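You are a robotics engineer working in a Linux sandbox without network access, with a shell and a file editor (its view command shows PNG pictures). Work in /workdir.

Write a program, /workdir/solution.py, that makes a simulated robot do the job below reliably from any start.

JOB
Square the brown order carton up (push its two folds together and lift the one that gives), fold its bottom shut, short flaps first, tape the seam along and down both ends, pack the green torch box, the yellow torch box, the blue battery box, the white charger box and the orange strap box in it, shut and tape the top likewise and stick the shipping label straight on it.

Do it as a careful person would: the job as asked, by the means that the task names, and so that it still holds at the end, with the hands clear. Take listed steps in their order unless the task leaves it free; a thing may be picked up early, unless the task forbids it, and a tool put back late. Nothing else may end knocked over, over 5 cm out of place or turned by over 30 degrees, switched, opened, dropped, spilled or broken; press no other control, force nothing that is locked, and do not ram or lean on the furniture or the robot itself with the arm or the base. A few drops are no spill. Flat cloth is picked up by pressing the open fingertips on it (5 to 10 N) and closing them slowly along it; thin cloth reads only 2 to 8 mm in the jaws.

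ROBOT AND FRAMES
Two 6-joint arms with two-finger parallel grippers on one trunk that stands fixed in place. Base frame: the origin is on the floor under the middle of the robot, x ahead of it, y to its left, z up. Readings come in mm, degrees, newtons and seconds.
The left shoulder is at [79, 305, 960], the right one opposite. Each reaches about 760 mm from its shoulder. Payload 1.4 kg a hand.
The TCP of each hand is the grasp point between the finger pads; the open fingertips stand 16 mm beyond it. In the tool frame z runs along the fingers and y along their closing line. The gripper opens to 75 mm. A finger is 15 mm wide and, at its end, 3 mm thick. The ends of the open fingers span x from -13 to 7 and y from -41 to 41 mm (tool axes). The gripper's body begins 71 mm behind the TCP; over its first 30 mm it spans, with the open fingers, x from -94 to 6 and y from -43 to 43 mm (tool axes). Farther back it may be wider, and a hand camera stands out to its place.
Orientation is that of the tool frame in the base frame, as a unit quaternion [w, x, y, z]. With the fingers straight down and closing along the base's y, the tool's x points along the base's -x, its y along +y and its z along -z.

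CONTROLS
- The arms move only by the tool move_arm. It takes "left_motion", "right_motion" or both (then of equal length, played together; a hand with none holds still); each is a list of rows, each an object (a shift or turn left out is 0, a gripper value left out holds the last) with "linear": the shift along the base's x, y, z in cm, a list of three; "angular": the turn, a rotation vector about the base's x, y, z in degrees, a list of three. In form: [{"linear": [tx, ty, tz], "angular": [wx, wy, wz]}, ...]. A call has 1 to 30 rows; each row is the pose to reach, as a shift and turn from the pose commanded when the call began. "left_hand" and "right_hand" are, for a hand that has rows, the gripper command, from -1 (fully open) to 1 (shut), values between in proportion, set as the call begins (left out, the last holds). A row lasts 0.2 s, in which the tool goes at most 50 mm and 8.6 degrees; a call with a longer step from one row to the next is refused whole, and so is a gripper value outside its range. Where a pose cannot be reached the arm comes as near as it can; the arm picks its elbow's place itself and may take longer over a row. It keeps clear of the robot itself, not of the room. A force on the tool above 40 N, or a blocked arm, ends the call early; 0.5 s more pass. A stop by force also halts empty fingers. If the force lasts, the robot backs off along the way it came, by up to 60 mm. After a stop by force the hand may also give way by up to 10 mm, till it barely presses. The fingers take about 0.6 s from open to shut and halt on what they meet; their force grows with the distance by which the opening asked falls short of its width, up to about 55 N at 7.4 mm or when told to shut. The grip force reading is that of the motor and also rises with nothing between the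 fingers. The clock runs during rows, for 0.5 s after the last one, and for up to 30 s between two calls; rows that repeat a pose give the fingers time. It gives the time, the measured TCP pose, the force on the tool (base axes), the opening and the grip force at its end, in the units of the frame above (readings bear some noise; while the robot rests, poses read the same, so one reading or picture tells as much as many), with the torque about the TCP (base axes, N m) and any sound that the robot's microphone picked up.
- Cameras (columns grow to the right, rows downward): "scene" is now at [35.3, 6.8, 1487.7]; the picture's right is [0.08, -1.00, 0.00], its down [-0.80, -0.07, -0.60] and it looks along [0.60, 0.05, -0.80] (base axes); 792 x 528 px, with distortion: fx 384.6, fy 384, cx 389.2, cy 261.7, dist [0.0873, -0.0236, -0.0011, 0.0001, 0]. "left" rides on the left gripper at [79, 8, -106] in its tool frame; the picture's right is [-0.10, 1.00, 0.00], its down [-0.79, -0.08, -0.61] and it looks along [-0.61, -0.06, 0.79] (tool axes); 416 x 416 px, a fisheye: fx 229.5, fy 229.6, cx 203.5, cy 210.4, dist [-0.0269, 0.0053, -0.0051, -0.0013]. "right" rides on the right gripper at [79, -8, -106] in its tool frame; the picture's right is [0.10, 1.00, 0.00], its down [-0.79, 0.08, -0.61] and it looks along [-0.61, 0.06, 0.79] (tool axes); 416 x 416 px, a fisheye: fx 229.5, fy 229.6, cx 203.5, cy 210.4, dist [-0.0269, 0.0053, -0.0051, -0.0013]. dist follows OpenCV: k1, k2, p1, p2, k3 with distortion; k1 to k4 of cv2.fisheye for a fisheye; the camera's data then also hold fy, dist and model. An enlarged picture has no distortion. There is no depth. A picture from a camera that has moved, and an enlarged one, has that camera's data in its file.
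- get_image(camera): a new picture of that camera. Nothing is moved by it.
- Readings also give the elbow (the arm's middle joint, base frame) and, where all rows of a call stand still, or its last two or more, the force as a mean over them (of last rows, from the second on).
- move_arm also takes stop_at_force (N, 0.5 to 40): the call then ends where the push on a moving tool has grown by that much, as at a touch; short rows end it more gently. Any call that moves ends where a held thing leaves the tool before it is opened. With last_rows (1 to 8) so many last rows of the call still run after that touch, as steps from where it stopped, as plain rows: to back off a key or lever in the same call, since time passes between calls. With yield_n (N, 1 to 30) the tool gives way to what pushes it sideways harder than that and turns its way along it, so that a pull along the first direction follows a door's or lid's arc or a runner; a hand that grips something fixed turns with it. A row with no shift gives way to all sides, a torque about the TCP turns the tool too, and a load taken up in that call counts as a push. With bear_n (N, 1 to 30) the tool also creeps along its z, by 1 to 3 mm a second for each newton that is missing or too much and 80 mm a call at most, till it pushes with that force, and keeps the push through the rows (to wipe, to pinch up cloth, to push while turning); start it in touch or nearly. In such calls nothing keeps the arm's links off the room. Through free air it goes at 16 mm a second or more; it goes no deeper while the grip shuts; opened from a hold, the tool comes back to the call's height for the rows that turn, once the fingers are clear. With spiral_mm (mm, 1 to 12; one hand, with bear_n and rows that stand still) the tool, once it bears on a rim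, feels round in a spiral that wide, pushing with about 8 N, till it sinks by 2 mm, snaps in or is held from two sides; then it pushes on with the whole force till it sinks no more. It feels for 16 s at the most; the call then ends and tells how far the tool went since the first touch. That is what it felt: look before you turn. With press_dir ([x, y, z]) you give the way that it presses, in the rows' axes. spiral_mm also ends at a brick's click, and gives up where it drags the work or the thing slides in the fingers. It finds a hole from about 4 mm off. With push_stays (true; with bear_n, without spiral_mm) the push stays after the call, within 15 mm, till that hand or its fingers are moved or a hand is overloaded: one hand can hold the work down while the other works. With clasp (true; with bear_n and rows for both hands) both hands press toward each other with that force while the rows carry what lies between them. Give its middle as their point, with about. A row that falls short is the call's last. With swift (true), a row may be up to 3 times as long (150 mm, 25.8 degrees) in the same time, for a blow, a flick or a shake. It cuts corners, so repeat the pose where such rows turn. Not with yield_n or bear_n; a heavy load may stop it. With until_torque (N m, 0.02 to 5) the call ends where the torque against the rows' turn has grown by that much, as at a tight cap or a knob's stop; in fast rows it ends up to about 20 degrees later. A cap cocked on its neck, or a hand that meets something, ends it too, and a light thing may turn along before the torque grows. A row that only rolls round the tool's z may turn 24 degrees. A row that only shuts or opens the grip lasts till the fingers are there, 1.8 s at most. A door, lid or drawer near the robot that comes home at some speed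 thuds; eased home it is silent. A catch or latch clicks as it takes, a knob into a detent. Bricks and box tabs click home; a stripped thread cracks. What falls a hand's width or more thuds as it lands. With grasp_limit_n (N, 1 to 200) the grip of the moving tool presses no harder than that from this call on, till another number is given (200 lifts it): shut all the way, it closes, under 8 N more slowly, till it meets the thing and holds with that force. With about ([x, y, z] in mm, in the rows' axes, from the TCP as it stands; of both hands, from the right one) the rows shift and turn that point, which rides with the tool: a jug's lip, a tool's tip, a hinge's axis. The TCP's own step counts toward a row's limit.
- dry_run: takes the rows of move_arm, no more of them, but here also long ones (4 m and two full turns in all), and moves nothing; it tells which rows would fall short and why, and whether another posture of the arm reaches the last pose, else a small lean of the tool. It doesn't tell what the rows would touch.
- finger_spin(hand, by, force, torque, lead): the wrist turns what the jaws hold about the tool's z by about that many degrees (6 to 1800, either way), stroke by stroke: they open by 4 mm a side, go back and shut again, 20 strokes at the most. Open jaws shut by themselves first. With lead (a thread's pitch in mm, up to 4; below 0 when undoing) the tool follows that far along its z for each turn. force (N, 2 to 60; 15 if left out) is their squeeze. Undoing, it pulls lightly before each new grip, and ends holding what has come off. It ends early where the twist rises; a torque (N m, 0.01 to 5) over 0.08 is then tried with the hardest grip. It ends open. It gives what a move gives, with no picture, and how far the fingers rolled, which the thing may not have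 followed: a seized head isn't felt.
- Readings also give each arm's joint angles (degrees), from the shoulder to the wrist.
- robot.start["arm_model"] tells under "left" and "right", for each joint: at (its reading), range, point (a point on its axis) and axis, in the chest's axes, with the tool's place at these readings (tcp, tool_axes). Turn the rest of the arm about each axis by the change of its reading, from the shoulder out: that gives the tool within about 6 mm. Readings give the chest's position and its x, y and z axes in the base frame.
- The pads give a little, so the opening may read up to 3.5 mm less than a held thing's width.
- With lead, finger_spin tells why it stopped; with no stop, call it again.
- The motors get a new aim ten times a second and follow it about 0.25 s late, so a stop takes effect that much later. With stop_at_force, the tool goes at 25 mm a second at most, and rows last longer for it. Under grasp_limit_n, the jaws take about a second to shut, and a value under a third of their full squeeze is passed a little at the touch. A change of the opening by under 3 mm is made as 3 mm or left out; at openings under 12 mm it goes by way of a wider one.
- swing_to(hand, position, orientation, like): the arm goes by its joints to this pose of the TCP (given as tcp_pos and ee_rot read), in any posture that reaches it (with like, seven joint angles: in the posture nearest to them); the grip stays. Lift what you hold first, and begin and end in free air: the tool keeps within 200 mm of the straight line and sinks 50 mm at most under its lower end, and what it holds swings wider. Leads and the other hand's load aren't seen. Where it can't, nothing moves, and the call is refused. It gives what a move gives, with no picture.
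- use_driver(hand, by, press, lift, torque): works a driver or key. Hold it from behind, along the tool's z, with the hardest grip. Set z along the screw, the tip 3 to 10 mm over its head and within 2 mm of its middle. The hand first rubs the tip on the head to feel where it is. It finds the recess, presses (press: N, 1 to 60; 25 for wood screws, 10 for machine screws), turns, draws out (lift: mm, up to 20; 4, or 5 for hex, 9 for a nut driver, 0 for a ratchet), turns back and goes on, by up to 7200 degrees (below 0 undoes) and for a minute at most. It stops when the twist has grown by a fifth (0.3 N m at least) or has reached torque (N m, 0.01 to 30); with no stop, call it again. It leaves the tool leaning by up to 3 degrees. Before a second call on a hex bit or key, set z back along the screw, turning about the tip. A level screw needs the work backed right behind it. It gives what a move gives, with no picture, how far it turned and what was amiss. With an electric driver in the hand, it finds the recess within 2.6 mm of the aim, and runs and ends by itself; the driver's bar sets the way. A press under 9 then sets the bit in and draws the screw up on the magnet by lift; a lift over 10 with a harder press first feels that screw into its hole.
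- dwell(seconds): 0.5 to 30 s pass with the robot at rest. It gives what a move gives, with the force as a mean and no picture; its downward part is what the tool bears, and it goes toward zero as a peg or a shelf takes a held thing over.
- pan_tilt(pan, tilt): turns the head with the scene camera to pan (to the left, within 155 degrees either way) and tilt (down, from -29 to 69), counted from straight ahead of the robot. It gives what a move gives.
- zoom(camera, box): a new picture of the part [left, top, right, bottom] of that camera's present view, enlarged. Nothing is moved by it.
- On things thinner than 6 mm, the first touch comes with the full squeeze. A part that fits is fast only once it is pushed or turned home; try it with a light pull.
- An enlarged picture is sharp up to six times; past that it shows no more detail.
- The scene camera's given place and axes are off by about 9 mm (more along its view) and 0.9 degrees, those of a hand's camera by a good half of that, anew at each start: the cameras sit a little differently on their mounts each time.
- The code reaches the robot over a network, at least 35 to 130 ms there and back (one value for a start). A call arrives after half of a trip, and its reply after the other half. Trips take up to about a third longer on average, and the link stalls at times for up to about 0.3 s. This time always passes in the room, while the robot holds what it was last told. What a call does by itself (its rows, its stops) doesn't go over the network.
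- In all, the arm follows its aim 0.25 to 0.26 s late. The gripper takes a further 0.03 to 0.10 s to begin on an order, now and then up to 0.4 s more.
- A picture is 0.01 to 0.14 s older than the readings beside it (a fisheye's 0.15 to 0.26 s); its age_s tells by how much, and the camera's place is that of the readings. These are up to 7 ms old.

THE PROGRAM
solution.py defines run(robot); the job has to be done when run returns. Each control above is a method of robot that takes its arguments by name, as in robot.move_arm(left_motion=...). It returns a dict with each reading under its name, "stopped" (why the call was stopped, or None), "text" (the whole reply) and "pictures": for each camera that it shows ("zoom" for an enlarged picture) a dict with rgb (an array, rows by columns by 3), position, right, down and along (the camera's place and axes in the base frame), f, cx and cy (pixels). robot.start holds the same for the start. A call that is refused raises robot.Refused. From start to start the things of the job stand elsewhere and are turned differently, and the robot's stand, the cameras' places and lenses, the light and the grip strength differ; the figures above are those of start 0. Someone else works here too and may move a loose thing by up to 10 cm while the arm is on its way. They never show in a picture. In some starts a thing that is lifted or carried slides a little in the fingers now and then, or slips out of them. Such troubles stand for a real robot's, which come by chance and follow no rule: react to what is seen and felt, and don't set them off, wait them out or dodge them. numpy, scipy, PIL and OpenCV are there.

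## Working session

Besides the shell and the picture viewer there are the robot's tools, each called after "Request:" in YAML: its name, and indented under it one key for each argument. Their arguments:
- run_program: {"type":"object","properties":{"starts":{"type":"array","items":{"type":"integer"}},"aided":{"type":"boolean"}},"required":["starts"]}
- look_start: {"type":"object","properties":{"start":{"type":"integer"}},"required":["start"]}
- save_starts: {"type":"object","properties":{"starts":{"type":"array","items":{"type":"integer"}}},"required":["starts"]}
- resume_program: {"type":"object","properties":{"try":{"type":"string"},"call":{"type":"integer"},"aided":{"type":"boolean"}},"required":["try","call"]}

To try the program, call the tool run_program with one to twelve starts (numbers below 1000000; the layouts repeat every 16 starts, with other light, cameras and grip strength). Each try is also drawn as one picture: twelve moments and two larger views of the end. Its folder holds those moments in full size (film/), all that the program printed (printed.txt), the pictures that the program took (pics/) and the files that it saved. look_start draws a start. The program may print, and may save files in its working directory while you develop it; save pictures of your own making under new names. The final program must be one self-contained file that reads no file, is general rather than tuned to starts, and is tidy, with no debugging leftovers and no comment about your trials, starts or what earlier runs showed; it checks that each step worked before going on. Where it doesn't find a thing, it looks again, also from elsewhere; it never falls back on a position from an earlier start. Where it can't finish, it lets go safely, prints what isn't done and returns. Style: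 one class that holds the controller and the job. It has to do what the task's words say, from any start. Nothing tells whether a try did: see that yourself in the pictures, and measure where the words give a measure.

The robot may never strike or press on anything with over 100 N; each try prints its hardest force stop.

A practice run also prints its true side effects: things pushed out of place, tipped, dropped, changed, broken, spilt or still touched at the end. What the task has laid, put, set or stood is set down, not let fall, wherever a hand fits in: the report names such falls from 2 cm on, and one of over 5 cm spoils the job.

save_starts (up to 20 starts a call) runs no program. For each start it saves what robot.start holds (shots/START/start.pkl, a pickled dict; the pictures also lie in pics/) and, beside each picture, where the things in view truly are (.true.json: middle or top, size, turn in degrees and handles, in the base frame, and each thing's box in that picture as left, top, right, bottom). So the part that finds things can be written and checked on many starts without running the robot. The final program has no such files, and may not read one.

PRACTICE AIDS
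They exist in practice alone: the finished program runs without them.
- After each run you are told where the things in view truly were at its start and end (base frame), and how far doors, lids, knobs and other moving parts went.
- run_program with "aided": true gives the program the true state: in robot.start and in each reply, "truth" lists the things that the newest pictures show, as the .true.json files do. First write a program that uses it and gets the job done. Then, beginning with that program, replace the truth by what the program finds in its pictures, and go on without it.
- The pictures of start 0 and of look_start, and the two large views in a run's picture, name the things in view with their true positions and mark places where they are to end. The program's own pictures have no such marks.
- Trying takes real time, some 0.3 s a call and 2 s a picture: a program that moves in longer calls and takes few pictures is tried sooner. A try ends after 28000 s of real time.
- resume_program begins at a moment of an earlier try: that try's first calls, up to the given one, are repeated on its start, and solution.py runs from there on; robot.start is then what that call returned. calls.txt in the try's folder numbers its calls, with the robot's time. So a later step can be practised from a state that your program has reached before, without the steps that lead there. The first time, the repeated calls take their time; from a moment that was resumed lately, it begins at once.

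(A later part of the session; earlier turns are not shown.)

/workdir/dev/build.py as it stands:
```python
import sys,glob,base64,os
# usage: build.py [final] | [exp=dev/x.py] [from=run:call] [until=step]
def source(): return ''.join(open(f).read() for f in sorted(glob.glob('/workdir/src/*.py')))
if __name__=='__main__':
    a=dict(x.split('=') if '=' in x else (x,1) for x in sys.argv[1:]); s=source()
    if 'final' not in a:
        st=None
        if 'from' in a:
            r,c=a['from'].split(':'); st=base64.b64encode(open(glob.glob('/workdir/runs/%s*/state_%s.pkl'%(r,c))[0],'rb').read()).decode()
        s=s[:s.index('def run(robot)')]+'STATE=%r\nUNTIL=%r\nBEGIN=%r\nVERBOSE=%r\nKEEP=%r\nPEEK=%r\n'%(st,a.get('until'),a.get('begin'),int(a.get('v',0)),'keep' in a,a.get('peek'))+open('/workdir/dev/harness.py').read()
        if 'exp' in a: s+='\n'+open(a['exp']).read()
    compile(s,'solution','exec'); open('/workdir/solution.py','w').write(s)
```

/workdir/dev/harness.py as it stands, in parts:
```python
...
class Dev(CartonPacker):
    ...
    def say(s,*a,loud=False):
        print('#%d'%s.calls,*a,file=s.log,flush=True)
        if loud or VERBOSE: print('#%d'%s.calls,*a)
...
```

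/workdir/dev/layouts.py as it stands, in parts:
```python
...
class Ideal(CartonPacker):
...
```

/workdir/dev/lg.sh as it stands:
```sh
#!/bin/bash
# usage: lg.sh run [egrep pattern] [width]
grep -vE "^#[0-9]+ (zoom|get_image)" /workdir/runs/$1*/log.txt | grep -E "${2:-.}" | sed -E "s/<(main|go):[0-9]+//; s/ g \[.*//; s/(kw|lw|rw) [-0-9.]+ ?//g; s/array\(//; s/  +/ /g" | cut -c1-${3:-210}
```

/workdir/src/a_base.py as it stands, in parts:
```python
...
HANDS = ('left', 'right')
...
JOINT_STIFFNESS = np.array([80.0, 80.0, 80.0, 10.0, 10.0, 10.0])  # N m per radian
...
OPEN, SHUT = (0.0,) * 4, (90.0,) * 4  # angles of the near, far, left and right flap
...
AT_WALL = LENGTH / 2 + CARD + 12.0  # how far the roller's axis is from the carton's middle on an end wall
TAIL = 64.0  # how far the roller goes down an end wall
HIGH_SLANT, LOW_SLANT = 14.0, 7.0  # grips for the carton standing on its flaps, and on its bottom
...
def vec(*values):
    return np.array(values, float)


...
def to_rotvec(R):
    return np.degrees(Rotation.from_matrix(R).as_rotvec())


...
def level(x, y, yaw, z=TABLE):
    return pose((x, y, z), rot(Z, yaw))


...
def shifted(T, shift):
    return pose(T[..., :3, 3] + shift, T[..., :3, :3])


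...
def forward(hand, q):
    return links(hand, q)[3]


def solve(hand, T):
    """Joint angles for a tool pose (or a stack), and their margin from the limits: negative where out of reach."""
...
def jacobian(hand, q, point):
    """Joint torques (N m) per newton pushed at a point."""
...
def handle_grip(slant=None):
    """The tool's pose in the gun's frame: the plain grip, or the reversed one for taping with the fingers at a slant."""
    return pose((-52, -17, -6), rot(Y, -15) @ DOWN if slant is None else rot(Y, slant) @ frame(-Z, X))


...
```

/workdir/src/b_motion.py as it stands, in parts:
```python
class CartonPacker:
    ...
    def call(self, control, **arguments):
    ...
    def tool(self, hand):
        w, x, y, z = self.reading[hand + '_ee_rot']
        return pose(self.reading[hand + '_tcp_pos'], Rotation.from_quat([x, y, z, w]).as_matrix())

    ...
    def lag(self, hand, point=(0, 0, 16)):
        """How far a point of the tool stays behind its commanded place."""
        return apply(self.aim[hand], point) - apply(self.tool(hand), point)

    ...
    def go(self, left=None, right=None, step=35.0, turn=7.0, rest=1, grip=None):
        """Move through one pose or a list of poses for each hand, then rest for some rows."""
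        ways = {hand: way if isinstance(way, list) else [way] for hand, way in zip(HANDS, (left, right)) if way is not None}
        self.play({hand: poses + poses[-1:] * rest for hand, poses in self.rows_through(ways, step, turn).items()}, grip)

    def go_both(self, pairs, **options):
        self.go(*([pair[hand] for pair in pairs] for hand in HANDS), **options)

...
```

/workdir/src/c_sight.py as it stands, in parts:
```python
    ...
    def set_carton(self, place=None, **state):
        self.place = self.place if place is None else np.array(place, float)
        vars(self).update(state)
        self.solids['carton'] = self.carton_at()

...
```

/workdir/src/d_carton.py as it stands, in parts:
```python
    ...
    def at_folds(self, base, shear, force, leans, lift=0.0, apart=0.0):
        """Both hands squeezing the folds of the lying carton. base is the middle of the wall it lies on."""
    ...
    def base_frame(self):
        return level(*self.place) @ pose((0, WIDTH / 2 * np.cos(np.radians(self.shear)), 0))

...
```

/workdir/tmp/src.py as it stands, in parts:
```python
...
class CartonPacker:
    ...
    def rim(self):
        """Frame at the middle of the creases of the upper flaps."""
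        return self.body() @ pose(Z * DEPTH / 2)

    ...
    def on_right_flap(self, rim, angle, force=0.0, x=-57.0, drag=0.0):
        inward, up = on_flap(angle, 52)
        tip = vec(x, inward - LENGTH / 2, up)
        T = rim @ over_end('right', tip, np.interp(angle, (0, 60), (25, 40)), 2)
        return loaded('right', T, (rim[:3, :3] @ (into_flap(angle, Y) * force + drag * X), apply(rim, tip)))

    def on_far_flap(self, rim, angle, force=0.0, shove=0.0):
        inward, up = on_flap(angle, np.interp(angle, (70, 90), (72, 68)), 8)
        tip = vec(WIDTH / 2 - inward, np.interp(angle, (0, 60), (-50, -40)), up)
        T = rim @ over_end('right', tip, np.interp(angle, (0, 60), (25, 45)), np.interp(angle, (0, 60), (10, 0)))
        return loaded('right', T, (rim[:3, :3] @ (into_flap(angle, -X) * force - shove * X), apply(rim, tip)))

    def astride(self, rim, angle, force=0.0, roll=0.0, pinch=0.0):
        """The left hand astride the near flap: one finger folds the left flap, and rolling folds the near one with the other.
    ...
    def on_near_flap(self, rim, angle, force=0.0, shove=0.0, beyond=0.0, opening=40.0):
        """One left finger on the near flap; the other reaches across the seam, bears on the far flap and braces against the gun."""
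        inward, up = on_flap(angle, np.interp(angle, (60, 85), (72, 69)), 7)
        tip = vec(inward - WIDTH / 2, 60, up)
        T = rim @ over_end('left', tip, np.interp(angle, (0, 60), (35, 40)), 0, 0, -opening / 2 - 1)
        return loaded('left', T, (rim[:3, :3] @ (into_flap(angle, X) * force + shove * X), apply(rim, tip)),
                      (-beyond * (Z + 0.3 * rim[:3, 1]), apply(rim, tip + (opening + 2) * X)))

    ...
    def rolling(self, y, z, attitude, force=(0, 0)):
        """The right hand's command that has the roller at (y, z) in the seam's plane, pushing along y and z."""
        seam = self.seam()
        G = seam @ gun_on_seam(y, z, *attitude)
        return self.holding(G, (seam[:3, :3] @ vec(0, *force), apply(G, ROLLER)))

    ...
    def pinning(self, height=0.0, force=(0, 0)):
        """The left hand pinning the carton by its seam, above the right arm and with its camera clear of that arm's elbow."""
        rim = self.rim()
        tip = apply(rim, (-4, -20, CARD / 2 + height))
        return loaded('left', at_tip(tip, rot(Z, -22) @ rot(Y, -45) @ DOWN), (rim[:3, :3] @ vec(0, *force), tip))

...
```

```bash
cd /workdir; cat dev/layouts.py; cat tmp/t5.py; cat src/e_tape.py
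```

```text
"""true layouts from shots -> a packer with ideal arms and no vision"""
exec(open('/workdir/dev/off.py').read())
def truth_of(s):
    t=[]
    for cam in ('scene','left','right'):
        u=json.load(open('/workdir/shots/%d/pics/000_%s.true.json'%(s,cam))); t+=u if isinstance(u,list) else u['things']
    return {x['name']:x for x in t}
LAY=[(515,127,-10),(390,179,7),(449,233,10),(529,130,0),(508,77,4),(439,130,19),(402,84,13),(435,132,9),(418,232,-5),(398,126,3),(502,228,12),(515,173,-1),(413,76,-11),(493,126,-5),(378,103,1),(336,176,-8)]
CARDS=json.load(open('/workdir/dev/cards.json')) if os.path.exists('/workdir/dev/cards.json') else {}
class Ideal(CartonPacker):
    def __init__(c,s):
        super().__init__(Fake()); c.robot.hook=c.check; c.opening={h:0 for h in HANDS}; T=truth_of(s); c.worst={}; c.skip=()
        l=T['shipping label']; L=c.poses['label']=level(*l['centre'][:2],wrap(l['yaw']+90,180),823); c.set_gun(L@pose((-67,155.5,-46))); c.poses['gun home']=c.poses['gun']
        c.solids['feeder']=[solid(L,(26,0,-38),(114,116,76)),solid(L,(0,0,0),(*LABEL_SIZE,2))]
        for k in GOODS:
            t=[x for n,x in T.items() if n.startswith(k)][0]; c.poses[k]=level(*t['centre'][:2],t['yaw'],t['centre'][2]); c.solids[k]=[solid(c.poses[k],(0,0,0),GOODS[k])]
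        g,y=c.poses['green'][:3,3],c.poses['yellow'][:3,3]; p=g+120*unit(y-g)
        c.poses['order board']=level(*p[:2],heading(c.poses['green'])); c.poses['tools board']=L@pose((-65,70,-83))
        for n,size in (('order board',(210,320,8)),('tools board',(340,270,8))): c.solids[n]=[solid(c.poses[n],(0,0,4),size)]
        c.solids['card']=[sign_solid(level(*CARDS.get(str(s),(LAY[s][0]+250,80,0))))]
        x,y,w=LAY[s]; c.set_carton((*apply(level(x,y,w),(0,-90,0))[:2],w)); c.head=dict(position=vec(35,0,1488))
    def check(c,hands):
        f=sys._getframe(3)
        while f.f_code.co_name in('call','send','play','go','go_both','grip','squeeze','roll','_roll'): f=f.f_back
        w=c.worst.setdefault('%s:%d'%(f.f_code.co_name,(f.f_back if f.f_code.co_name=='travel' else f).f_lineno),{})
        def low(k,v):
            if v<w.get(k,1e9): w[k]=v
        B={}
        for h in HANDS:
            q,m=solve(h,c.robot.T[h]); B[h]=c.beads(h,q,c.opening[h])
            if h in hands:
                low('ik',m)
                for n,sol in c.solids.items():
                    if n not in c.skip and (n!='carton' or f.f_code.co_name=='travel'): low(n,gap_to_solids(B[h][UPPER_BEADS:]+(0,0,1000,0),[(shifted(T,1000*Z),s) for T,s in sol]))
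        low('arms',gap_to_beads(B['left'],B['right'])-20)
    def report(c,limit=12):
        out='; '.join('%s: %s'%(n,' '.join('%s=%.0f'%kv for kv in w.items() if kv[1]<(5 if kv[0]=='ik' else limit))) for n,w in c.worst.items() if any(v<(5 if k=='ik' else limit) for k,v in w.items())); c.worst={}; return out
for _n in dir(CartonPacker):
    if _n.startswith('see_'): setattr(Ideal,_n,lambda *a,**k:None)
Ideal.box_has_moved=lambda *a:False
def attempt(c,f,*a,**k):
    try: f(*a,**k)
    except RuntimeError as e:
        import traceback; c.worst['ERR %s %s'%(e,[(x.name,x.lineno) for x in traceback.extract_tb(e.__traceback__)[1:]])]={'ik':-99}
_w=CartonPacker.width
Ideal.width=lambda c,h:max(_w(c,h),getattr(c,'fakew',{}).get(h,0))
def gun_step(c,f,*a,**k):
    c.fakew={'right':23}; attempt(c,f,*a,**k); c.fakew={}
Ideal.sight_gun=lambda *a,**k:None
Ideal.tape_shows=lambda *a:True
def _roll(c,*st,**k):
    CartonPacker.roll(c,*st,**k); y,z=st[-1][:2]; return vec(0,y+5*(y<0),z),True
Ideal.roll=_roll
exec(open('dev/layouts.py').read())
_p=CartonPacker.left_end_attitude
def pf(c):
    t=time.time(); a=_p(c); c.info=(a,"%.1fs"%(time.time()-t)); return a
CartonPacker.left_end_attitude=pf
def one(s):
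    out=[]
    for lower in (OPEN,SHUT):
        c=Ideal(s); c.set_gun(c.ready_place()); c.lying=False; c.shear=90.; c.lower=lower; c.set_carton(c.work_place()); c.info=()
        if lower==SHUT:
            for k in GOODS: del c.solids[k]
        attempt(c,c.fold_flaps); r=c.report(); c.skip=('gun','tools board'); gun_step(c,c.tape_seam)
        out.append(' '.join(map(str,(s,c.place,*c.info,r,'|',c.report(10)))))
    return '\n'.join(out)
from multiprocessing import Pool
for o in Pool(2).imap(one,[int(a) for a in sys.argv[1:]] or range(16)): print(o,flush=True)
    # ------------------------------------------------------------ the tape gun

    def holding(self, G, *pushes):
        """The right hand's command that has the gun at G, bearing its weight and pushing as given."""
        return loaded('right', G @ self.gun_grip, (GUN_WEIGHT * Z, apply(G, GUN_CENTROID)), *pushes)

    def held_gun(self):
        return self.tool('right') @ inverse(self.gun_grip)

    def take_gun(self, slant=None):
        grip = handle_grip(slant)
        for _ in range(4):
            self.see_gun()
            G = self.poses['gun']
            self.travel(right=shifted(G @ grip, 85 * Z), grip={'right': 60})
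            self.see_gun()
            if rows_between(G, self.poses['gun'], 9, 5) > 1:
                continue
            if self.descend('right', G @ grip, 40 * Z) < 9:
                self.grip('right', 0, rest=5)
                if 17 < self.width('right') < 29:
                    self.gun_grip, self.roller_error = inverse(G) @ self.tool('right'), np.zeros(3)
                    self.load['right'] = placed(inverse(self.gun_grip), GUN_BEADS)
                    del self.solids['gun']
                    self.go(right=self.holding(shifted(G, 70 * Z)), step=15)
                    return
            self.grip('right', 60)
            self.go(right=shifted(G @ grip, 85 * Z))
            self.park('right')
        raise RuntimeError('the tape gun could not be taken')

    def lay_gun(self, G):
        self.travel(right=self.holding(shifted(G, 60 * Z)), step=28)
        self.go(right=[self.holding(shifted(G, 12 * Z)), shifted(G @ self.gun_grip, -2 * Z)], step=10, rest=3)
        self.load['right'] = None
        self.grip('right', 60)
        self.set_gun(G)
        self.go(right=shifted(self.aim['right'], 85 * Z))

    def ready_place(self):
        """Where the gun lies crosswise on its board, so that the hand can take it either way round."""
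        def merit(G):
            raised = shifted(G, 70 * Z)
            holds = [handle_grip(slant) for slant in (None, HIGH_SLANT, LOW_SLANT)]
            grips = [shifted(G @ hold, height * Z) for hold in holds for height in (0, 85)]
            grips += [loaded('right', raised @ hold, (GUN_WEIGHT * Z, raised[:3, 3])) for hold in holds]
            q, margin = solve('right', np.array(grips))
            hand, gun = self.beads('right', q, 60)[:, UPPER_BEADS:], placed(G, GUN_BEADS)
            return min(margin.min(), *(gap_to_solids(beads, self.solids['feeder'], floor=0).min() for beads in (hand, gun)))

        places = [self.poses['tools board'] @ level(x, y, yaw, GUN_HEIGHT - TABLE)
                  for y, yaw, x in itertools.product((-60, -45, -30, -75), (-90, -100, -80, -110, -70), (-85, -100, -70))]
        return max(places, key=lambda G: min(merit(G), 22))

    def lay_gun_ready(self):
        place = self.ready_place()
        self.take_gun()
        self.poses.setdefault('gun home', self.poses['gun'])
        self.lay_gun(place)
        self.park('right')
        self.see_gun()

    def put_gun_back(self):
        for _ in range(3):
            self.take_gun()
            self.lay_gun(self.poses['gun home'])
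            self.park('right')
            self.see_gun()
            if rows_between(self.poses['gun'], self.poses['gun home'], 25, 12) < 1:
                return
        raise RuntimeError('the tape gun is not back in its place')

    # ------------------------------------------------------------ taping

    def seam(self):
        """Frame in the middle of the shut flaps, as the right hand's readings have it when the roller is there."""
        return shifted(self.rim(), CARD / 2 * Z - self.roller_error)

    def rolling(self, y, z, attitude, force=(0, 0)):
        """The right hand's command that has the roller at (y, z) in the seam's plane, pushing along y and z."""
        seam = self.seam()
        G = seam @ gun_on_seam(y, z, *attitude)
        return self.holding(G, (seam[:3, :3] @ vec(0, *force), apply(G, ROLLER)))

    def roll(self, *stages, step=8):
        """Take the gun through stages, each as rolling takes it. Returns where the roller got to, and whether tape came off the roll."""
        self.sounds = []
        self.go(right=[self.rolling(*stage) for stage in stages], step=step, turn=4, rest=2)
        return apply(inverse(self.seam()) @ self.held_gun(), ROLLER), 'rip' in self.sounds

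    def sight_gun(self, on_top=False):
        """Look where the roller truly is and whether the gun has turned in the jaws. On the carton, the roller's height is known."""
        def seen_at(*error):
            return pose(roller + error[:3], from_rotvec(error[3:]) @ G[:3, :3]) @ pose(-ROLLER)

        def model(*error):
            return gun_layers(seen_at(*error), from_behind=G[1, 0] < -0.6)

        def turned(angle):
            error = (tcp - roller) - rot(G[:3, 1], angle) @ (tcp - roller)
            return vec(*error[:2], self.rim()[2, 3] + CARD / 2 + 12 - roller[2] if on_top else -7, *(angle * G[:3, 1]))

        G, tcp = self.held_gun(), self.tool('right')[:3, 3]
        roller = apply(G, ROLLER)
        view = self.close_up(apply(G, (10, -15, 0)), 170, bare=True)
        tape, red, dark = (likeness(view, colour) for colour in ('tape', 'red', 'dark'))
        both = np.maximum(tape, red)
        scores = [score * (120 / view['f']) ** 2 for score in (both.clip(-1, 0), both.clip(0), (red.clip(0) - tape.clip(0)) / 2, dark)]
        error = max((fitted(view, scores, model, turned(angle), (8, 8, 0.01 if on_top else 2, 1.5, 1.5, 1.5)) for angle in (0, -9, 9)),
                    key=lambda error: covered(view, scores, model(*error)) - 0.02 * error[3:] @ error[3:])
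        if agreement(view, [both], model(*error)) < 0.3:
            raise RuntimeError('the tape gun is not where the hand should hold it')
        if abs(error[3:] @ G[:3, 1]) > 5:
            self.gun_grip[:3, :3] = rot(Y, -error[3:] @ G[:3, 1]) @ self.gun_grip[:3, :3]
        self.roller_error = roller + error[:3] - apply(self.held_gun(), ROLLER)

    def pinning(self, height=0.0, force=(0, 0)):
        """The left hand pinning the carton by its seam, above the right arm and with its camera clear of that arm's elbow."""
        rim = self.rim()
        tip = apply(rim, (-4, -20, CARD / 2 + height))
        return loaded('left', at_tip(tip, rot(Z, -22) @ rot(Y, -45) @ DOWN), (rim[:3, :3] @ vec(0, *force), tip))

    def left_end_attitude(self):
        """The gun's attitude for the left end wall that leaves the right arm the most room."""
        seam, obstacles = self.seam(), self.obstacles('carton')
        left = self.beads('left', solve('left', self.pinning())[0], 0)
        stages = ((110, 12, (0, -6)), (147, 0, (0, 0)), (AT_WALL, -TAIL, (-7, 0)), (AT_WALL + 6, -TAIL, (0, 0)))

        def merit(attitude):
            margins = solve('right', np.array([self.rolling(y, z, attitude, force) for y, z, force in stages]))[1]
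            q, _ = solve('right', np.array([seam @ gun_on_seam(y, z, *attitude) @ self.gun_grip for y, z, _ in stages]))
            right = self.beads('right', q, bare=True)
            rooms = (gap_to_beads(right, left) - 15, 4 * margins, 2 * gap_to_solids(right[:, UPPER_BEADS:], obstacles),
                     3 * gap_to_solids(right[:, UPPER_BEADS:], [solid(seam, (0, 0, -100), (WIDTH, LENGTH, 200))]))
            change = (attitude - (58, 10, -3)) / vec(4, 5, 3)
            return -((40 - np.min(rooms, 1)).clip(0) ** 2).sum() - 12 * change @ change

        return max(np.array(list(itertools.product((53, 56, 59, 62), (8, 11, 14, 17, 20), (-4, -2, 0, 2))), float), key=merit)

    def tape_right_end(self):
        """Press the tape's end on the right wall and roll up over the edge."""
        upright, low = ((-10, 0, tilt + (0 if self.lower == OPEN else 4)) for tilt in (0, 5))
        for aside in (0, 0, 10, -10):
            self.travel(right=self.rolling(-AT_WALL - 50, -50, low), step=28)
            self.see_carton()
            self.sight_gun()
            self.roller_error[0] += aside
            (_, y, _), _ = self.roll((-AT_WALL, -TAIL, low), (-AT_WALL, -TAIL, low, (6.5, 0)))
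            self.roller_error[1] -= np.clip(y + AT_WALL - 5, -12, 15)
            if self.roll((-AT_WALL, -23, upright, (6, 0)), (-AT_WALL, -8, upright, (4.5, 0)))[1]:
                break
            self.roll((-AT_WALL, -8, upright), (-AT_WALL - 40, -8, upright), step=20)
        else:
            raise RuntimeError('the tape does not stick')
        for lift in (0, 1, 2, 3):
            (_, y, z), _ = self.roll((-AT_WALL, 2, upright, (3, lift)), (-138, 8, upright, (2.3, lift)), (-132, 12, upright, (1.8, lift - 0.7)))
            if y > -129 and z > 5:
                self.roll((-122, 12, upright, (1.5, -3)), (-108, 12, (-8, 0, 0), (1.5, -5)), (-90, 12, (-5, 0, 0), (1.5, -6)))
                return
        raise RuntimeError('the roller does not come over the edge')

    def tape_along(self, start, end):
        """Roll from one stage on the seam to another, and once more if no tape comes off."""
        for _ in range(3):
            self.sight_gun(on_top=True)
            if self.roll((*start, (0, -6)), (*end, (1, -6.5)))[1]:
                return
            self.roll(end, (end[0], 45, end[2]), (start[0] - 15, 45, start[2]), (start[0] - 15, *start[1:]), (start[0] - 15, *start[1:], (0, -6)), step=14)
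        raise RuntimeError('the tape does not stick')

    def tape_left_end(self, attitude):
        """Roll over the left edge and down the wall. Returns whether tape came off there."""
        for further in (0, 6, 12):
            (_, _, z), _ = self.roll(*((y + further, z, attitude, force) for y, z, force in (
                (128, 12, (1, -3.5)), (136, 10, (1, -2.5)), (141, 0, (0.5, -1.5)), (141, -10, (-0.5, -0.5)))))
            if z < -2:
                break
        else:
            raise RuntimeError('the roller does not come over the edge')
        for force in (7, 8.5, 10):
            self.roll((AT_WALL, -16, attitude, (-force, 0)))
            _, stuck = self.roll((AT_WALL, -TAIL, attitude, (-force, -1.5)))
            self.roll((AT_WALL + 3, -TAIL + 8, attitude))
            if stuck:
                return True
            self.roll((AT_WALL + 3, -16, attitude))
        return False

    def hold_flaps(self):
        self.reach_for(lambda: {'left': shifted(self.on_near_flap(self.rim(), 90), 50 * Z)}, self.see_carton, grip={'left': 40})
        self.go(left=[self.on_near_flap(self.rim(), 90), self.on_near_flap(self.rim(), 90, 8, beyond=8)], step=12, rest=2)
        self.holding_flaps = True

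    def tape_shows(self):
        """Whether tape is seen on the seam from end to end."""
        view = self.close_up(self.rim()[:3, 3], 170)
        xs, ys = np.meshgrid(np.linspace(-6, 6, 5), np.arange(-116, 117, 2.0))
        scores, _ = sampled(view, likeness(view, 'tape'), apply(self.rim(), np.stack([xs, ys, np.full(xs.shape, CARD / 2)], -1)))
        return (scores.mean(1) > 0).all()

    def tape_seam(self):
        """Up the right end, along the seam and down the left end. The left hand holds the flaps until the tape does."""
        if not self.holding_flaps:
            self.hold_flaps()
        self.take_gun(HIGH_SLANT if self.lower == OPEN else LOW_SLANT)
        self.tape_right_end()
        self.tape_along((-85, 12, (-5, 0, 0)), (22, 12, (0, 0, 0)))

        T = self.tool('left')
        self.holding_flaps = False
        self.go(left=[T, shifted(T, (0, 10, 25)), shifted(T, (0, 60, 55))], step=14, grip={'left': 46})
        self.travel(left=ALOFT, grip={'left': 0})
        self.see_carton()
        attitude = self.left_end_attitude()
        self.roll((50, 12, attitude, (0, -5.5)))
        self.tape_along((55, 12, attitude), (110, 12, attitude))
        self.see_carton()
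        self.travel(left=self.pinning(30))
        self.go(left=[self.pinning(), self.pinning(0, (0, -8)), self.pinning(0, (3, -9))], step=8, rest=2)
        stuck = self.tape_left_end(attitude)
        self.go(left=[self.pinning(), self.pinning(30)], step=12, grip={'left': 6})
        self.travel(left=ALOFT)
        self.roll((AT_WALL + 12, -20, attitude), (AT_WALL + 12, 30, attitude), (100, 55, 0.6 * attitude), (0, 40, 0.1 * attitude), step=20)
        self.lay_gun(self.poses['gun'])
        self.park()
        self.see_carton()
        if not (stuck and self.tape_shows()):
            raise RuntimeError('the tape has a gap')
```

```bash
cd /workdir; cat > tmp/t7.py <<'E'
exec(open('dev/layouts.py').read())
c=Ideal(1); c.lying=False; c.shear=90.
def m(h,Ts): return solve(h,np.array(Ts))[1].min()
def groups():
    r=c.rim(); al=r[:3,1]; g={}
    g['astride']=m('left',[shifted(c.astride(r,-20),25*al+10*Z)]+[c.astride(r,a,f) for a,f in((-20,0),(0,0),(22,4.5),(50,5.6),(75,6.2),(94,6.7))])
    g['roll']=m('left',[c.astride(r,96,6.7,*s) for s in((30,1),(50,3),(65,4),(80,4.5),(100,5.5))]+[c.astride(r,92,0,70),c.astride(r,88,0,40),shifted(c.astride(r,88,0,5),15*Z)])
    g['rflap']=m('right',[shifted(c.on_right_flap(r,-20),-20*al)]+[c.on_right_flap(r,*s) for s in((0,0),(22,4),(50,5),(75,5.4),(97,5.7,25),(50,0,25))])
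    b=c.on_far_flap(r,-20); g['behind']=m('right',[b,shifted(b,-110*al)])
    g['far']=m('right',[c.on_far_flap(r,a,5.6,1) for a in(19,38,57,76)]+[c.on_far_flap(r,90,11)])
    g['near']=m('left',[c.on_near_flap(r,8,opening=57)]+[c.on_near_flap(r,a,5.6,1) for a in(44,63,82)]+[c.on_near_flap(r,90,11),c.on_near_flap(r,90,8,beyond=8)])
    c.gun_grip=handle_grip(HIGH_SLANT if c.lower==OPEN else LOW_SLANT); up,low=((-10,0,t+(0 if c.lower==OPEN else 4)) for t in(0,5))
    g['tape r']=m('right',[c.rolling(-AT_WALL-50,-50,low),c.rolling(-AT_WALL,-TAIL,low,(6.5,0)),c.rolling(-AT_WALL,-8,up,(4.5,0)),c.rolling(-132,12,up,(1.8,0)),c.rolling(-90,12,(-5,0,0),(1.5,-6)),c.rolling(22,12,(0,0,0),(1,-6.5))])
    st=((110,12,(0,-6)),(147,0,(0,0)),(AT_WALL,-TAIL,(-7,0)),(AT_WALL+6,-TAIL,(0,0)))
    g['tape l']=max(m('right',[c.rolling(y,z,a,f) for y,z,f in st]) for a in itertools.product((53,59,62),(8,14,20),(-4,0,2)))
    g['pin']=m('left',[c.pinning(30),c.pinning(0,(3,-9))])
    return g
for lower in (OPEN,SHUT):
  c.lower=lower
  for y in (0,40):
    print('lower',lower[0],'y',y)
    for x in (385,400,415,430,445,460,475):
        o=[]
        for yaw in (-6,-2,2,6,10):
            c.set_carton((x,y,yaw)); g=groups(); k=sorted(g,key=g.get)[:2]; o.append('%-8s%4.0f %-8s%3.0f'%(k[0],g[k[0]],k[1],g[k[1]]))
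        print(x,' | '.join(o))
E
python3 tmp/t7.py; for r in 102_start0 102_start1 102_start3; do echo == $r; bash dev/lg.sh $r 'see_carton|STEP [3-6]|STEP 1[1-3]' 50 | sed -n '/STEP 5/,/STEP 6/p;/STEP 12/,/STEP 13/p' | cut -d' ' -f3-6 | tr '\n' ' '; echo; done
```

```text
lower 0.0 y 0
385 tape r    11 astride  14 | tape r    13 astride  18 | tape r    15 astride  17 | rflap      9 astride  13 | rflap      0 behind    4
400 tape r    13 astride  14 | tape r    15 astride  17 | tape r    16 rflap    18 | rflap      8 behind   14 | behind    -5 rflap    -1
415 tape r    13 astride  14 | tape r    15 astride  17 | tape r    16 rflap    18 | rflap      8 behind    9 | behind    -9 rflap    -2
430 tape r    13 astride  14 | tape r    14 astride  17 | tape r    15 rflap    18 | behind    -3 rflap     7 | behind   -18 rflap    -3
445 tape r    12 astride  14 | tape r    14 astride  17 | behind     9 tape r   15 | behind   -10 rflap     6 | behind   -28 rflap    -5
460 tape r    12 astride  14 | tape r    13 astride  17 | behind    -0 far      13 | behind   -18 far       5 | behind   -38 far     -10
475 tape r    12 tape l   12 | behind     9 tape r   13 | behind   -10 far       8 | behind   -29 far      -6 | behind   -47 far     -14
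lower 0.0 y 40
385 tape l     5 tape r    8 | tape r    11 astride  13 | tape r    13 astride  14 | tape r    15 astride  17 | astride   12 rflap    14
400 tape l     3 tape r    9 | tape r    11 astride  13 | tape r    13 astride  15 | tape r    14 astride  18 | behind     7 rflap    13
415 tape l     0 tape r    9 | tape r    11 tape l   12 | tape r    13 astride  15 | tape r    14 behind   16 | behind    -2 rflap    11
430 tape l     0 tape r    9 | tape l     9 tape r   11 | tape r    13 astride  15 | behind     7 tape r   14 | behind   -12 far       8
445 tape l    -5 tape r    9 | tape l     6 tape r   11 | tape r    13 astride  15 | behind    -3 far      11 | behind   -22 far       0
460 tape l    -9 tape r   10 | tape l     3 tape r   12 | behind     6 tape r   13 | behind   -10 far       4 | behind   -32 far      -7
475 tape l   -13 tape r   10 | tape l     0 tape r   12 | behind    -4 far       5 | behind   -23 far      -6 | behind   -42 far     -16
lower 90.0 y 0
385 tape r     6 astride  14 | tape r     8 astride   9 | astride    3 tape r   10 | astride   -2 tape r   11 | astride   -6 rflap     3
400 tape r     8 astride  14 | tape r     9 astride  12 | astride    6 tape r   10 | astride    1 tape r   11 | astride   -3 rflap     3
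415 tape r     9 astride  14 | tape r    10 astride  15 | astride    9 tape r   10 | astride    4 tape r   12 | astride    0 rflap     3
430 tape r     9 astride  14 | tape r    10 astride  17 | tape r    11 astride  12 | astride    7 rflap    12 | behind     3 astride   3
445 tape r    10 tape l   13 | tape r    11 astride  17 | tape r    12 astride  16 | astride   11 behind   12 | behind    -7 rflap     4
460 tape l    10 tape r   10 | tape r    11 astride  17 | tape r    13 astride  19 | behind     2 rflap    13 | behind   -17 rflap     4
475 tape l     6 tape r   11 | tape r    12 astride  16 | behind    12 tape r   14 | behind    -8 rflap    13 | behind   -23 rflap     4
lower 90.0 y 40
385 tape l     0 tape r    9 | tape r     9 tape l   10 | astride    7 tape r    9 | astride    0 tape r   10 | astride   -5 roll      9
400 tape l     0 tape r    9 | tape l     8 tape r    9 | tape r    10 astride  10 | astride    3 tape r   11 | astride   -2 tape r   12
415 tape l    -6 tape r    9 | tape l     6 tape r   10 | tape r    10 astride  13 | astride    6 tape r   11 | astride    0 tape r   13
430 tape l    -9 tape r   10 | tape l     3 tape r   10 | tape r    11 astride  15 | astride    9 tape r   12 | astride    4 behind    9
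445 tape l   -12 tape r   10 | tape l     1 tape r   11 | tape r    12 tape l   13 | astride   12 tape r   13 | behind    -1 astride   7
460 tape l   -15 tape r   11 | tape l     0 tape r   12 | tape l    11 tape r   13 | behind     8 tape r   15 | behind   -11 astride  10
475 tape l   -19 tape r   12 | tape l    -5 astride  13 | tape l     8 tape r   14 | behind    -2 tape r   16 | behind   -22 far       8
== 102_start0
5 fold the bottom [428.3 -1.1 0.4] 92.9 [443.9 8.8 3.8] 92.9 [438.3 4.2 0.3] 92.9 [437.8 4.1 0.4] 92.9 [437.5 4. 0.3] 92.9 [437.4 4.1 0.3] 92.9 [437.4 4.1 0.3] 92.9 [437.5 4. 0.4] 92.9 [437.6 3.6 0.4] 92.9 [437.6 3.6 0.4] 92.9 [437.5 4.6 0.4] 92.9 [437. 0.8 0.6] 90.0 6 tape the bottom 
== 102_start1
5 fold the bottom [427.7 -2.7 -0.1] 96.4 [437.7 7. 0.7] 96.4 [430.1 8.5 -2.1] 96.4 [429.2 7.7 -2.3] 96.4 [429.3 7.4 -2.3] 96.4 [429.3 7.4 -2.3] 96.4 [431.4 7.5 -2.4] 96.4 [431.4 7.1 -2.3] 96.4 [431.6 6. -2.3] 96.4 [432.1 8.3 -2.3] 96.4 [432.2 8.1 -2.4] 96.4 [431.2 -1. -1.7] 90.0 6 tape the bottom 12 fold the top [449.3 2.1 0. ] [451.7 -0.1 0.8] 90.0 [450.7 0.4 0.1] 90.0 [450.5 0.6 0.2] 90.0 [450.5 0.6 0.2] 90.0 [450.5 0.6 0.2] 90.0 [450.5 0.5 0.2] 90.0 [450.5 0.5 0.2] 90.0 [450.5 0.5 -0.1] 90.0 [450.4 0.5 0.2] 90.0 [450.4 0.7 0.2] 90.0 [450.4 0.6 -0.1] 90.0 [450. 0.6 0. ] 13 tape the top 
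== 102_start3
5 fold the bottom [432.1 -2.3 -0.8] 94.2 [443.4 7. -0.6] 94.2 [440.1 5.3 -2.2] 94.2 [439. 4.9 -2.6] 94.2 [439.4 4.9 -2.5] 94.2 [439.5 5. -2.6] 94.2 [439.4 4.9 -2.6] 94.2 [439.5 5.2 -2.6] 94.2 [439.5 5.3 -2.6] 94.2 [439.5 5. -2.6] 94.2 [439.4 5. -2.6] 94.2 [438.2 -0.2 -2.1] 90.0 6 tape the bottom 12 fold the top [451.9 3.5 0.2] 90.0 [457. -4.3 0.5] 90.0 [448.2 -6.6 -3.4] 90.0 [446.3 -7.4 -4.2] 90.0 [445. -8. -4.9] 90.0 [444.9 -8.1 -4.8] 90.0 [444.9 -8.1 -4.8] 90.0 [445. -8.2 -5. ] [445. -8. -4.9] 90.0 [445. -8. -4.9] 90.0 [444.8 -8.3 -4.9] 90.0 [444.3 -6.6 -4.6] 90.0 13 tape the top 
```

```bash
cd /workdir; cat > dev/e70.py <<'E'
def implied(c,hand):
    T=c.tool(hand); q=solve(hand,T)[0]; F=np.array(c.reading[hand+'_ft_force']); M=np.array(c.reading[hand+'_moment'])
    p=T[:3,3]; J=jacobian(hand,q,p); A=np.stack([np.cross(np.eye(3)[i],np.zeros(3)) for i in range(3)])
    # joint axes from differences of the jacobian
    Jx,Jy=jacobian(hand,q,p+1000*X)-J,jacobian(hand,q,p+1000*Y)-J
    axes=np.stack([Jy[:,2],-Jx[:,2],Jx[:,1]],1)
    return forward(hand,q-np.degrees((J@F+axes@M)/JOINT_STIFFNESS))
def show(c,tag):
    for h in HANDS:
        P=implied(c,h); c.say(tag,h,'lag',c.lag(h),'err',(P-c.aim[h])[:3,3],to_rotvec(P[:3,:3]@c.aim[h][:3,:3].T),c.reading[h+'_moment'],loud=True)
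def main(c):
    show(c,'now'); c.call('dwell',seconds=0.5); show(c,'dw.5'); c.call('dwell',seconds=2); show(c,'dw2')
    base=level(385,c.base_frame()[1,3],0)
    for st in ((22,13,(8,18)),(22,5,(8,18))):
        c.go_both([c.at_folds(base,*st)],step=8,rest=3); show(c,'go'); c.call('dwell',seconds=2); show(c,'dw2')
    c.go_both([c.at_folds(base,3,4,(8,-6)),c.at_folds(base,3,0,(8,-6),4,10),{h:shifted(T,70*Z) for h,T in c.at_folds(base,3,0,(8,-6),4,10).items()}],step=8,rest=3)
    show(c,'free'); c.call('dwell',seconds=2); show(c,'dw2')
    h='right'; T=shifted(c.aim[h],vec(0,-10,10)); x,y,z,w=Rotation.from_matrix(T[:3,:3]).as_quat()
    t=c.reading['clock']; r=c.call('swing_to',hand=h,position=T[:3,3].tolist(),orientation=[w,x,y,z],like=c.reading[h+'_joint angles']); c.aim[h]=T; c.say(r['text'][:300],c.reading['clock']-t,loud=True); show(c,'swung')
    c.go(right=shifted(T,30*Z),rest=3); show(c,'after')
E
python3 dev/build.py exp=dev/e70.py from=120_start18:63; grep -h "out of reach" runs/120_start26/log.txt | head -2 | cut -c1-600; grep -n within_reach src/*.py | cut -c1-200
```

```text
#101 ! fold_flaps:1325<succeeds:1893 ['right hand out of reach, approached as far as the arm can: row 10 (row 10: joint 4 at its end (1 is at the shoulder); short by 13.0 mm and 1.0 degrees)']
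#101 Trouble ('right hand out of reach, approached as far as the arm can') fold_flaps:1325
src/a_base.py:254:def within_reach(hand, T, axis):
src/f_pack.py:117:        return [within_reach('left', shifted(middle, height * Z), -floor[:3, 0]) for height in (1000, 960, 920, 885)]
```

Request:
resume_program:
  try: "120_start18"
  call: 63
  aided: true

```text
start 18: the program ran to its end; ended at 119 s after 12 calls; force stops 0; side effects: none; picture: runs/121_start18/film.png
truly, at the start (base frame, mm): green torch box middle [382.0, 493.0, 776.0], turned 100.0 degrees; brown order carton inside top [408.0, 226.0, 833.0], turned -80.0 degrees; yellow torch box middle [471.0, 509.0, 776.0], turned 100.0 degrees; blue battery box middle [559.0, 472.0, 759.0], turned 100.0 degrees; white charger box middle [540.0, 575.0, 765.0], turned 100.0 degrees; orange strap box middle [618.0, 536.0, 760.0], turned 100.0 degrees; shipping label middle [568.0, -322.0, 823.0], turned -95.0 degrees; brown order carton back bottom flap middle [388.0, 40.0, 752.0], turned to 0.0 degrees (shut 90.0, open 0.0); brown order carton back wall middle [480.0, 56.0, 752.0], turned to 178.0 degrees (shut 90.0, open 0.0); brown order carton front bottom flap middle [357.0, 217.0, 742.0], turned to 0.0 degrees (shut 90.0, open 0.0); brown order carton left bottom flap middle [355.0, 252.0, 749.0], turned to 0.0 degrees (shut 90.0, open 0.0); brown order carton left wall middle [443.0, 268.0, 749.0], turned to 2.0 degrees (shut 90.0, open 0.0); brown order carton back top flap middle [573.0, 72.0, 752.0], turned to 0.0 degrees (shut 90.0, open 0.0); red tape gun middle [515.0, -161.0, 777.0], turned -5.0 degrees; brown order carton front top flap middle [542.0, 249.0, 742.0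], turned to 0.0 degrees (shut 90.0, open 0.0); order board middle [500.0, 515.0, 744.0], turned 100.0 degrees
truly, at the end (base frame, mm): green torch box middle [382.0, 493.0, 776.0], turned 100.0 degrees; brown order carton inside top [338.0, 230.0, 833.0], turned -89.0 degrees; yellow torch box middle [471.0, 509.0, 776.0], turned 100.0 degrees; blue battery box middle [559.0, 472.0, 759.0], turned 100.0 degrees; white charger box middle [540.0, 575.0, 765.0], turned 100.0 degrees; orange strap box middle [618.0, 536.0, 760.0], turned 100.0 degrees; shipping label middle [568.0, -322.0, 823.0], turned -95.0 degrees; brown order carton left wall middle [379.0, 266.0, 749.0], turned to 2.0 degrees (shut 90.0, open 0.0); brown order carton left top flap middle [469.0, 268.0, 749.0], turned to 0.0 degrees (shut 90.0, open 0.0); brown order carton left bottom flap middle [289.0, 264.0, 749.0], turned to 0.0 degrees (shut 90.0, open 0.0); brown order carton right wall middle [385.0, 15.0, 745.0], turned to 2.0 degrees (shut 90.0, open 0.0); brown order carton front bottom flap middle [286.0, 228.0, 742.0], turned to 0.0 degrees (shut 90.0, open 0.0); brown order carton right bottom flap middle [295.0, 13.0, 745.0], turned to -0.0 degrees (shut 90.0, open 0.0); brown order carton back wall middle [384.0, 51.0, 752.0], turned to 178.0 degrees (shut 90.0, open 0.0); order board middle [500.0, 515.0, 744.0], turned 100.0 degrees; brown order carton back bottom flap middle [290.0, 48.0, 752.0], turned to 0.0 degrees (shut 90.0, open 0.0)
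truly, parts that move: brown order carton back bottom flap turns from 90 (shut) to 0 (open) degrees: 0 at the start, 0 to 0 on the way, 0 at the end; brown order carton back wall turns from 90 (shut) to 0 (open) degrees: 178 at the start, 177.9 to 178 on the way, 178 at the end; brown order carton front bottom flap turns from 90 (shut) to 0 (open) degrees: 0 at the start, 0 to 0 on the way, 0 at the end; brown order carton left bottom flap turns from 90 (shut) to 0 (open) degrees: 0 at the start, 0 to 0 on the way, 0 at the end; brown order carton left wall turns from 90 (shut) to 0 (open) degrees: 2 at the start, 2 to 2.2 on the way, 2 at the end; brown order carton back top flap turns from 90 (shut) to 0 (open) degrees: 0 at the start, 0 to 0 on the way, 0 at the end; brown order carton front top flap turns from 90 (shut) to 0 (open) degrees: 0 at the start, 0 to 0.1 on the way, 0.1 at the end; brown order carton left top flap turns from 90 (shut) to 0 (open) degrees: 0 at the start, 0 to 0 on the way, 0 at the end
#63 now left lag [-11.8 -36.8  -3.4] err [ 0.3  3.  -0.2] [ 1.4  0.  -0.2] [0.14, 0.03, 0.05]
#63 now right lag [ 5.7 49.7  4.8] err [-10.4 -14.   -6.4] [-3.4  2.6  0.6] [-0.02, -0.04, 0.02]
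#64 dw.5 left lag [-11.7 -36.7  -3.4] err [8.2 7.3 1.8] [ 2.4 -1.6 -0. ] [0.12, 0.05, 0.04]
#64 dw.5 right lag [ 5.9 49.7  4.6] err [-10.1 -13.8  -5.9] [-3.3  2.5  0.4] [-0.05, -0.03, 0.04]
#65 dw2 left lag [-11.8 -36.8  -3.4] err [-4.6  2.2 -0.9] [ 1.2  1.1 -0. ] [0.14, 0.08, 0.03]
#65 dw2 right lag [ 5.9 49.7  4.5] err [ -7.6 -10.6  -4.1] [-2.6  1.8  0.3] [-0.03, -0.04, 0.06]
#66 go left lag [-20.4 -59.8   0.7] err [0.8 2.3 0. ] [ 0.3  0.1 -0.2] [0.19, 0.05, 0.02]
#66 go right lag [10.3 83.3 10.3] err [-8.1 -6.5 -5.4] [-1.8  1.7  0.5] [-0.06, -0.02, 0.01]
#67 dw2 left lag [-20.4 -59.7   0.7] err [3.4 0.6 1.6] [-0.2 -0.4 -0.2] [0.2, 0.07, 0.01]
#67 dw2 right lag [10.3 83.3 10.2] err [-6.  -6.1 -4.6] [-1.5  1.3  0.2] [-0.06, -0.04, 0.03]
#68 go left lag [ -7.3 -22.6  -4.1] err [-4.3 -2.7 -0.8] [-0.6  0.9 -0. ] [0.06, -0.01, 0.0]
#68 go right lag [ 2.9 28.9  0.6] err [-2.5 -5.5 -0.5] [-1.3  0.8  0. ] [-0.02, -0.03, 0.01]
#69 dw2 left lag [ -7.3 -22.6  -4.1] err [0.9 2.7 0.1] [ 0.7 -0.2  0.1] [0.06, 0.03, 0.01]
#69 dw2 right lag [ 2.9 29.   0.7] err [-1.3 -5.3 -0.6] [-1.3  0.5  0.1] [-0.04, -0.01, -0.03]
#70 free left lag [2.2 0.9 2.6] err [-1.4 -0.1 -0.1] [-0.   0.2 -0.1] [-0.01, 0.03, 0.03]
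#70 free right lag [1.9 0.1 3. ] err [-2.3 -0.5 -2.8] [-0.   0.6  0.1] [0.01, -0.01, -0.02]
#71 dw2 left lag [2.2 0.9 2.5] err [ 0.2 -4.  -0.5] [-1.  -0.1 -0.1] [0.02, 0.0, -0.01]
#71 dw2 right lag [1.8 0.1 2.9] err [4.  6.4 2.6] [ 1.5 -1.   0.1] [0.02, 0.01, 0.01]
#72 clock: 114.5
left_tcp_pos: [383.2, 372.0, 828.5]
left_ee_rot: [0.169, -0.013, 0.983, -0.07]
left_ft_force: [-0.3, 0.4, -0.2]
left_moment: [-0.01, -0.01, 0.03]
left_grip_width: 0.0
left_gripper_force: 41.6
left_joint angles: [-17.3, 16.6, 0.0, 122.0, 24.7, 76.9, -13.9]
left_elbow: [151.0, 328.2, 1213 0.9000000000000057
#72 swung left lag [2.1 1.  2.5] err [ 0.  -2.4 -1.5] [-0.4  0.  -0.3] [-0.01, -0.01, 0.03]
#72 swung right lag [-0.9 -0.9  0.8] err [-28.4 -15.5 -10.8] [-3.8  6.3  0.8] [0.05, -0.03, -0.03]
#73 after left lag [2.1 0.8 2.4] err [-7.8 -2.  -4.3] [-0.4  1.8  0.1] [0.01, 0.02, 0.01]
#73 after right lag [1.9 1.4 1.9] err [-4.7  4.2 -0.5] [0.9 0.6 0.8] [0.03, -0.01, -0.06]
#73 END step 2 t=116 cpu=1
```

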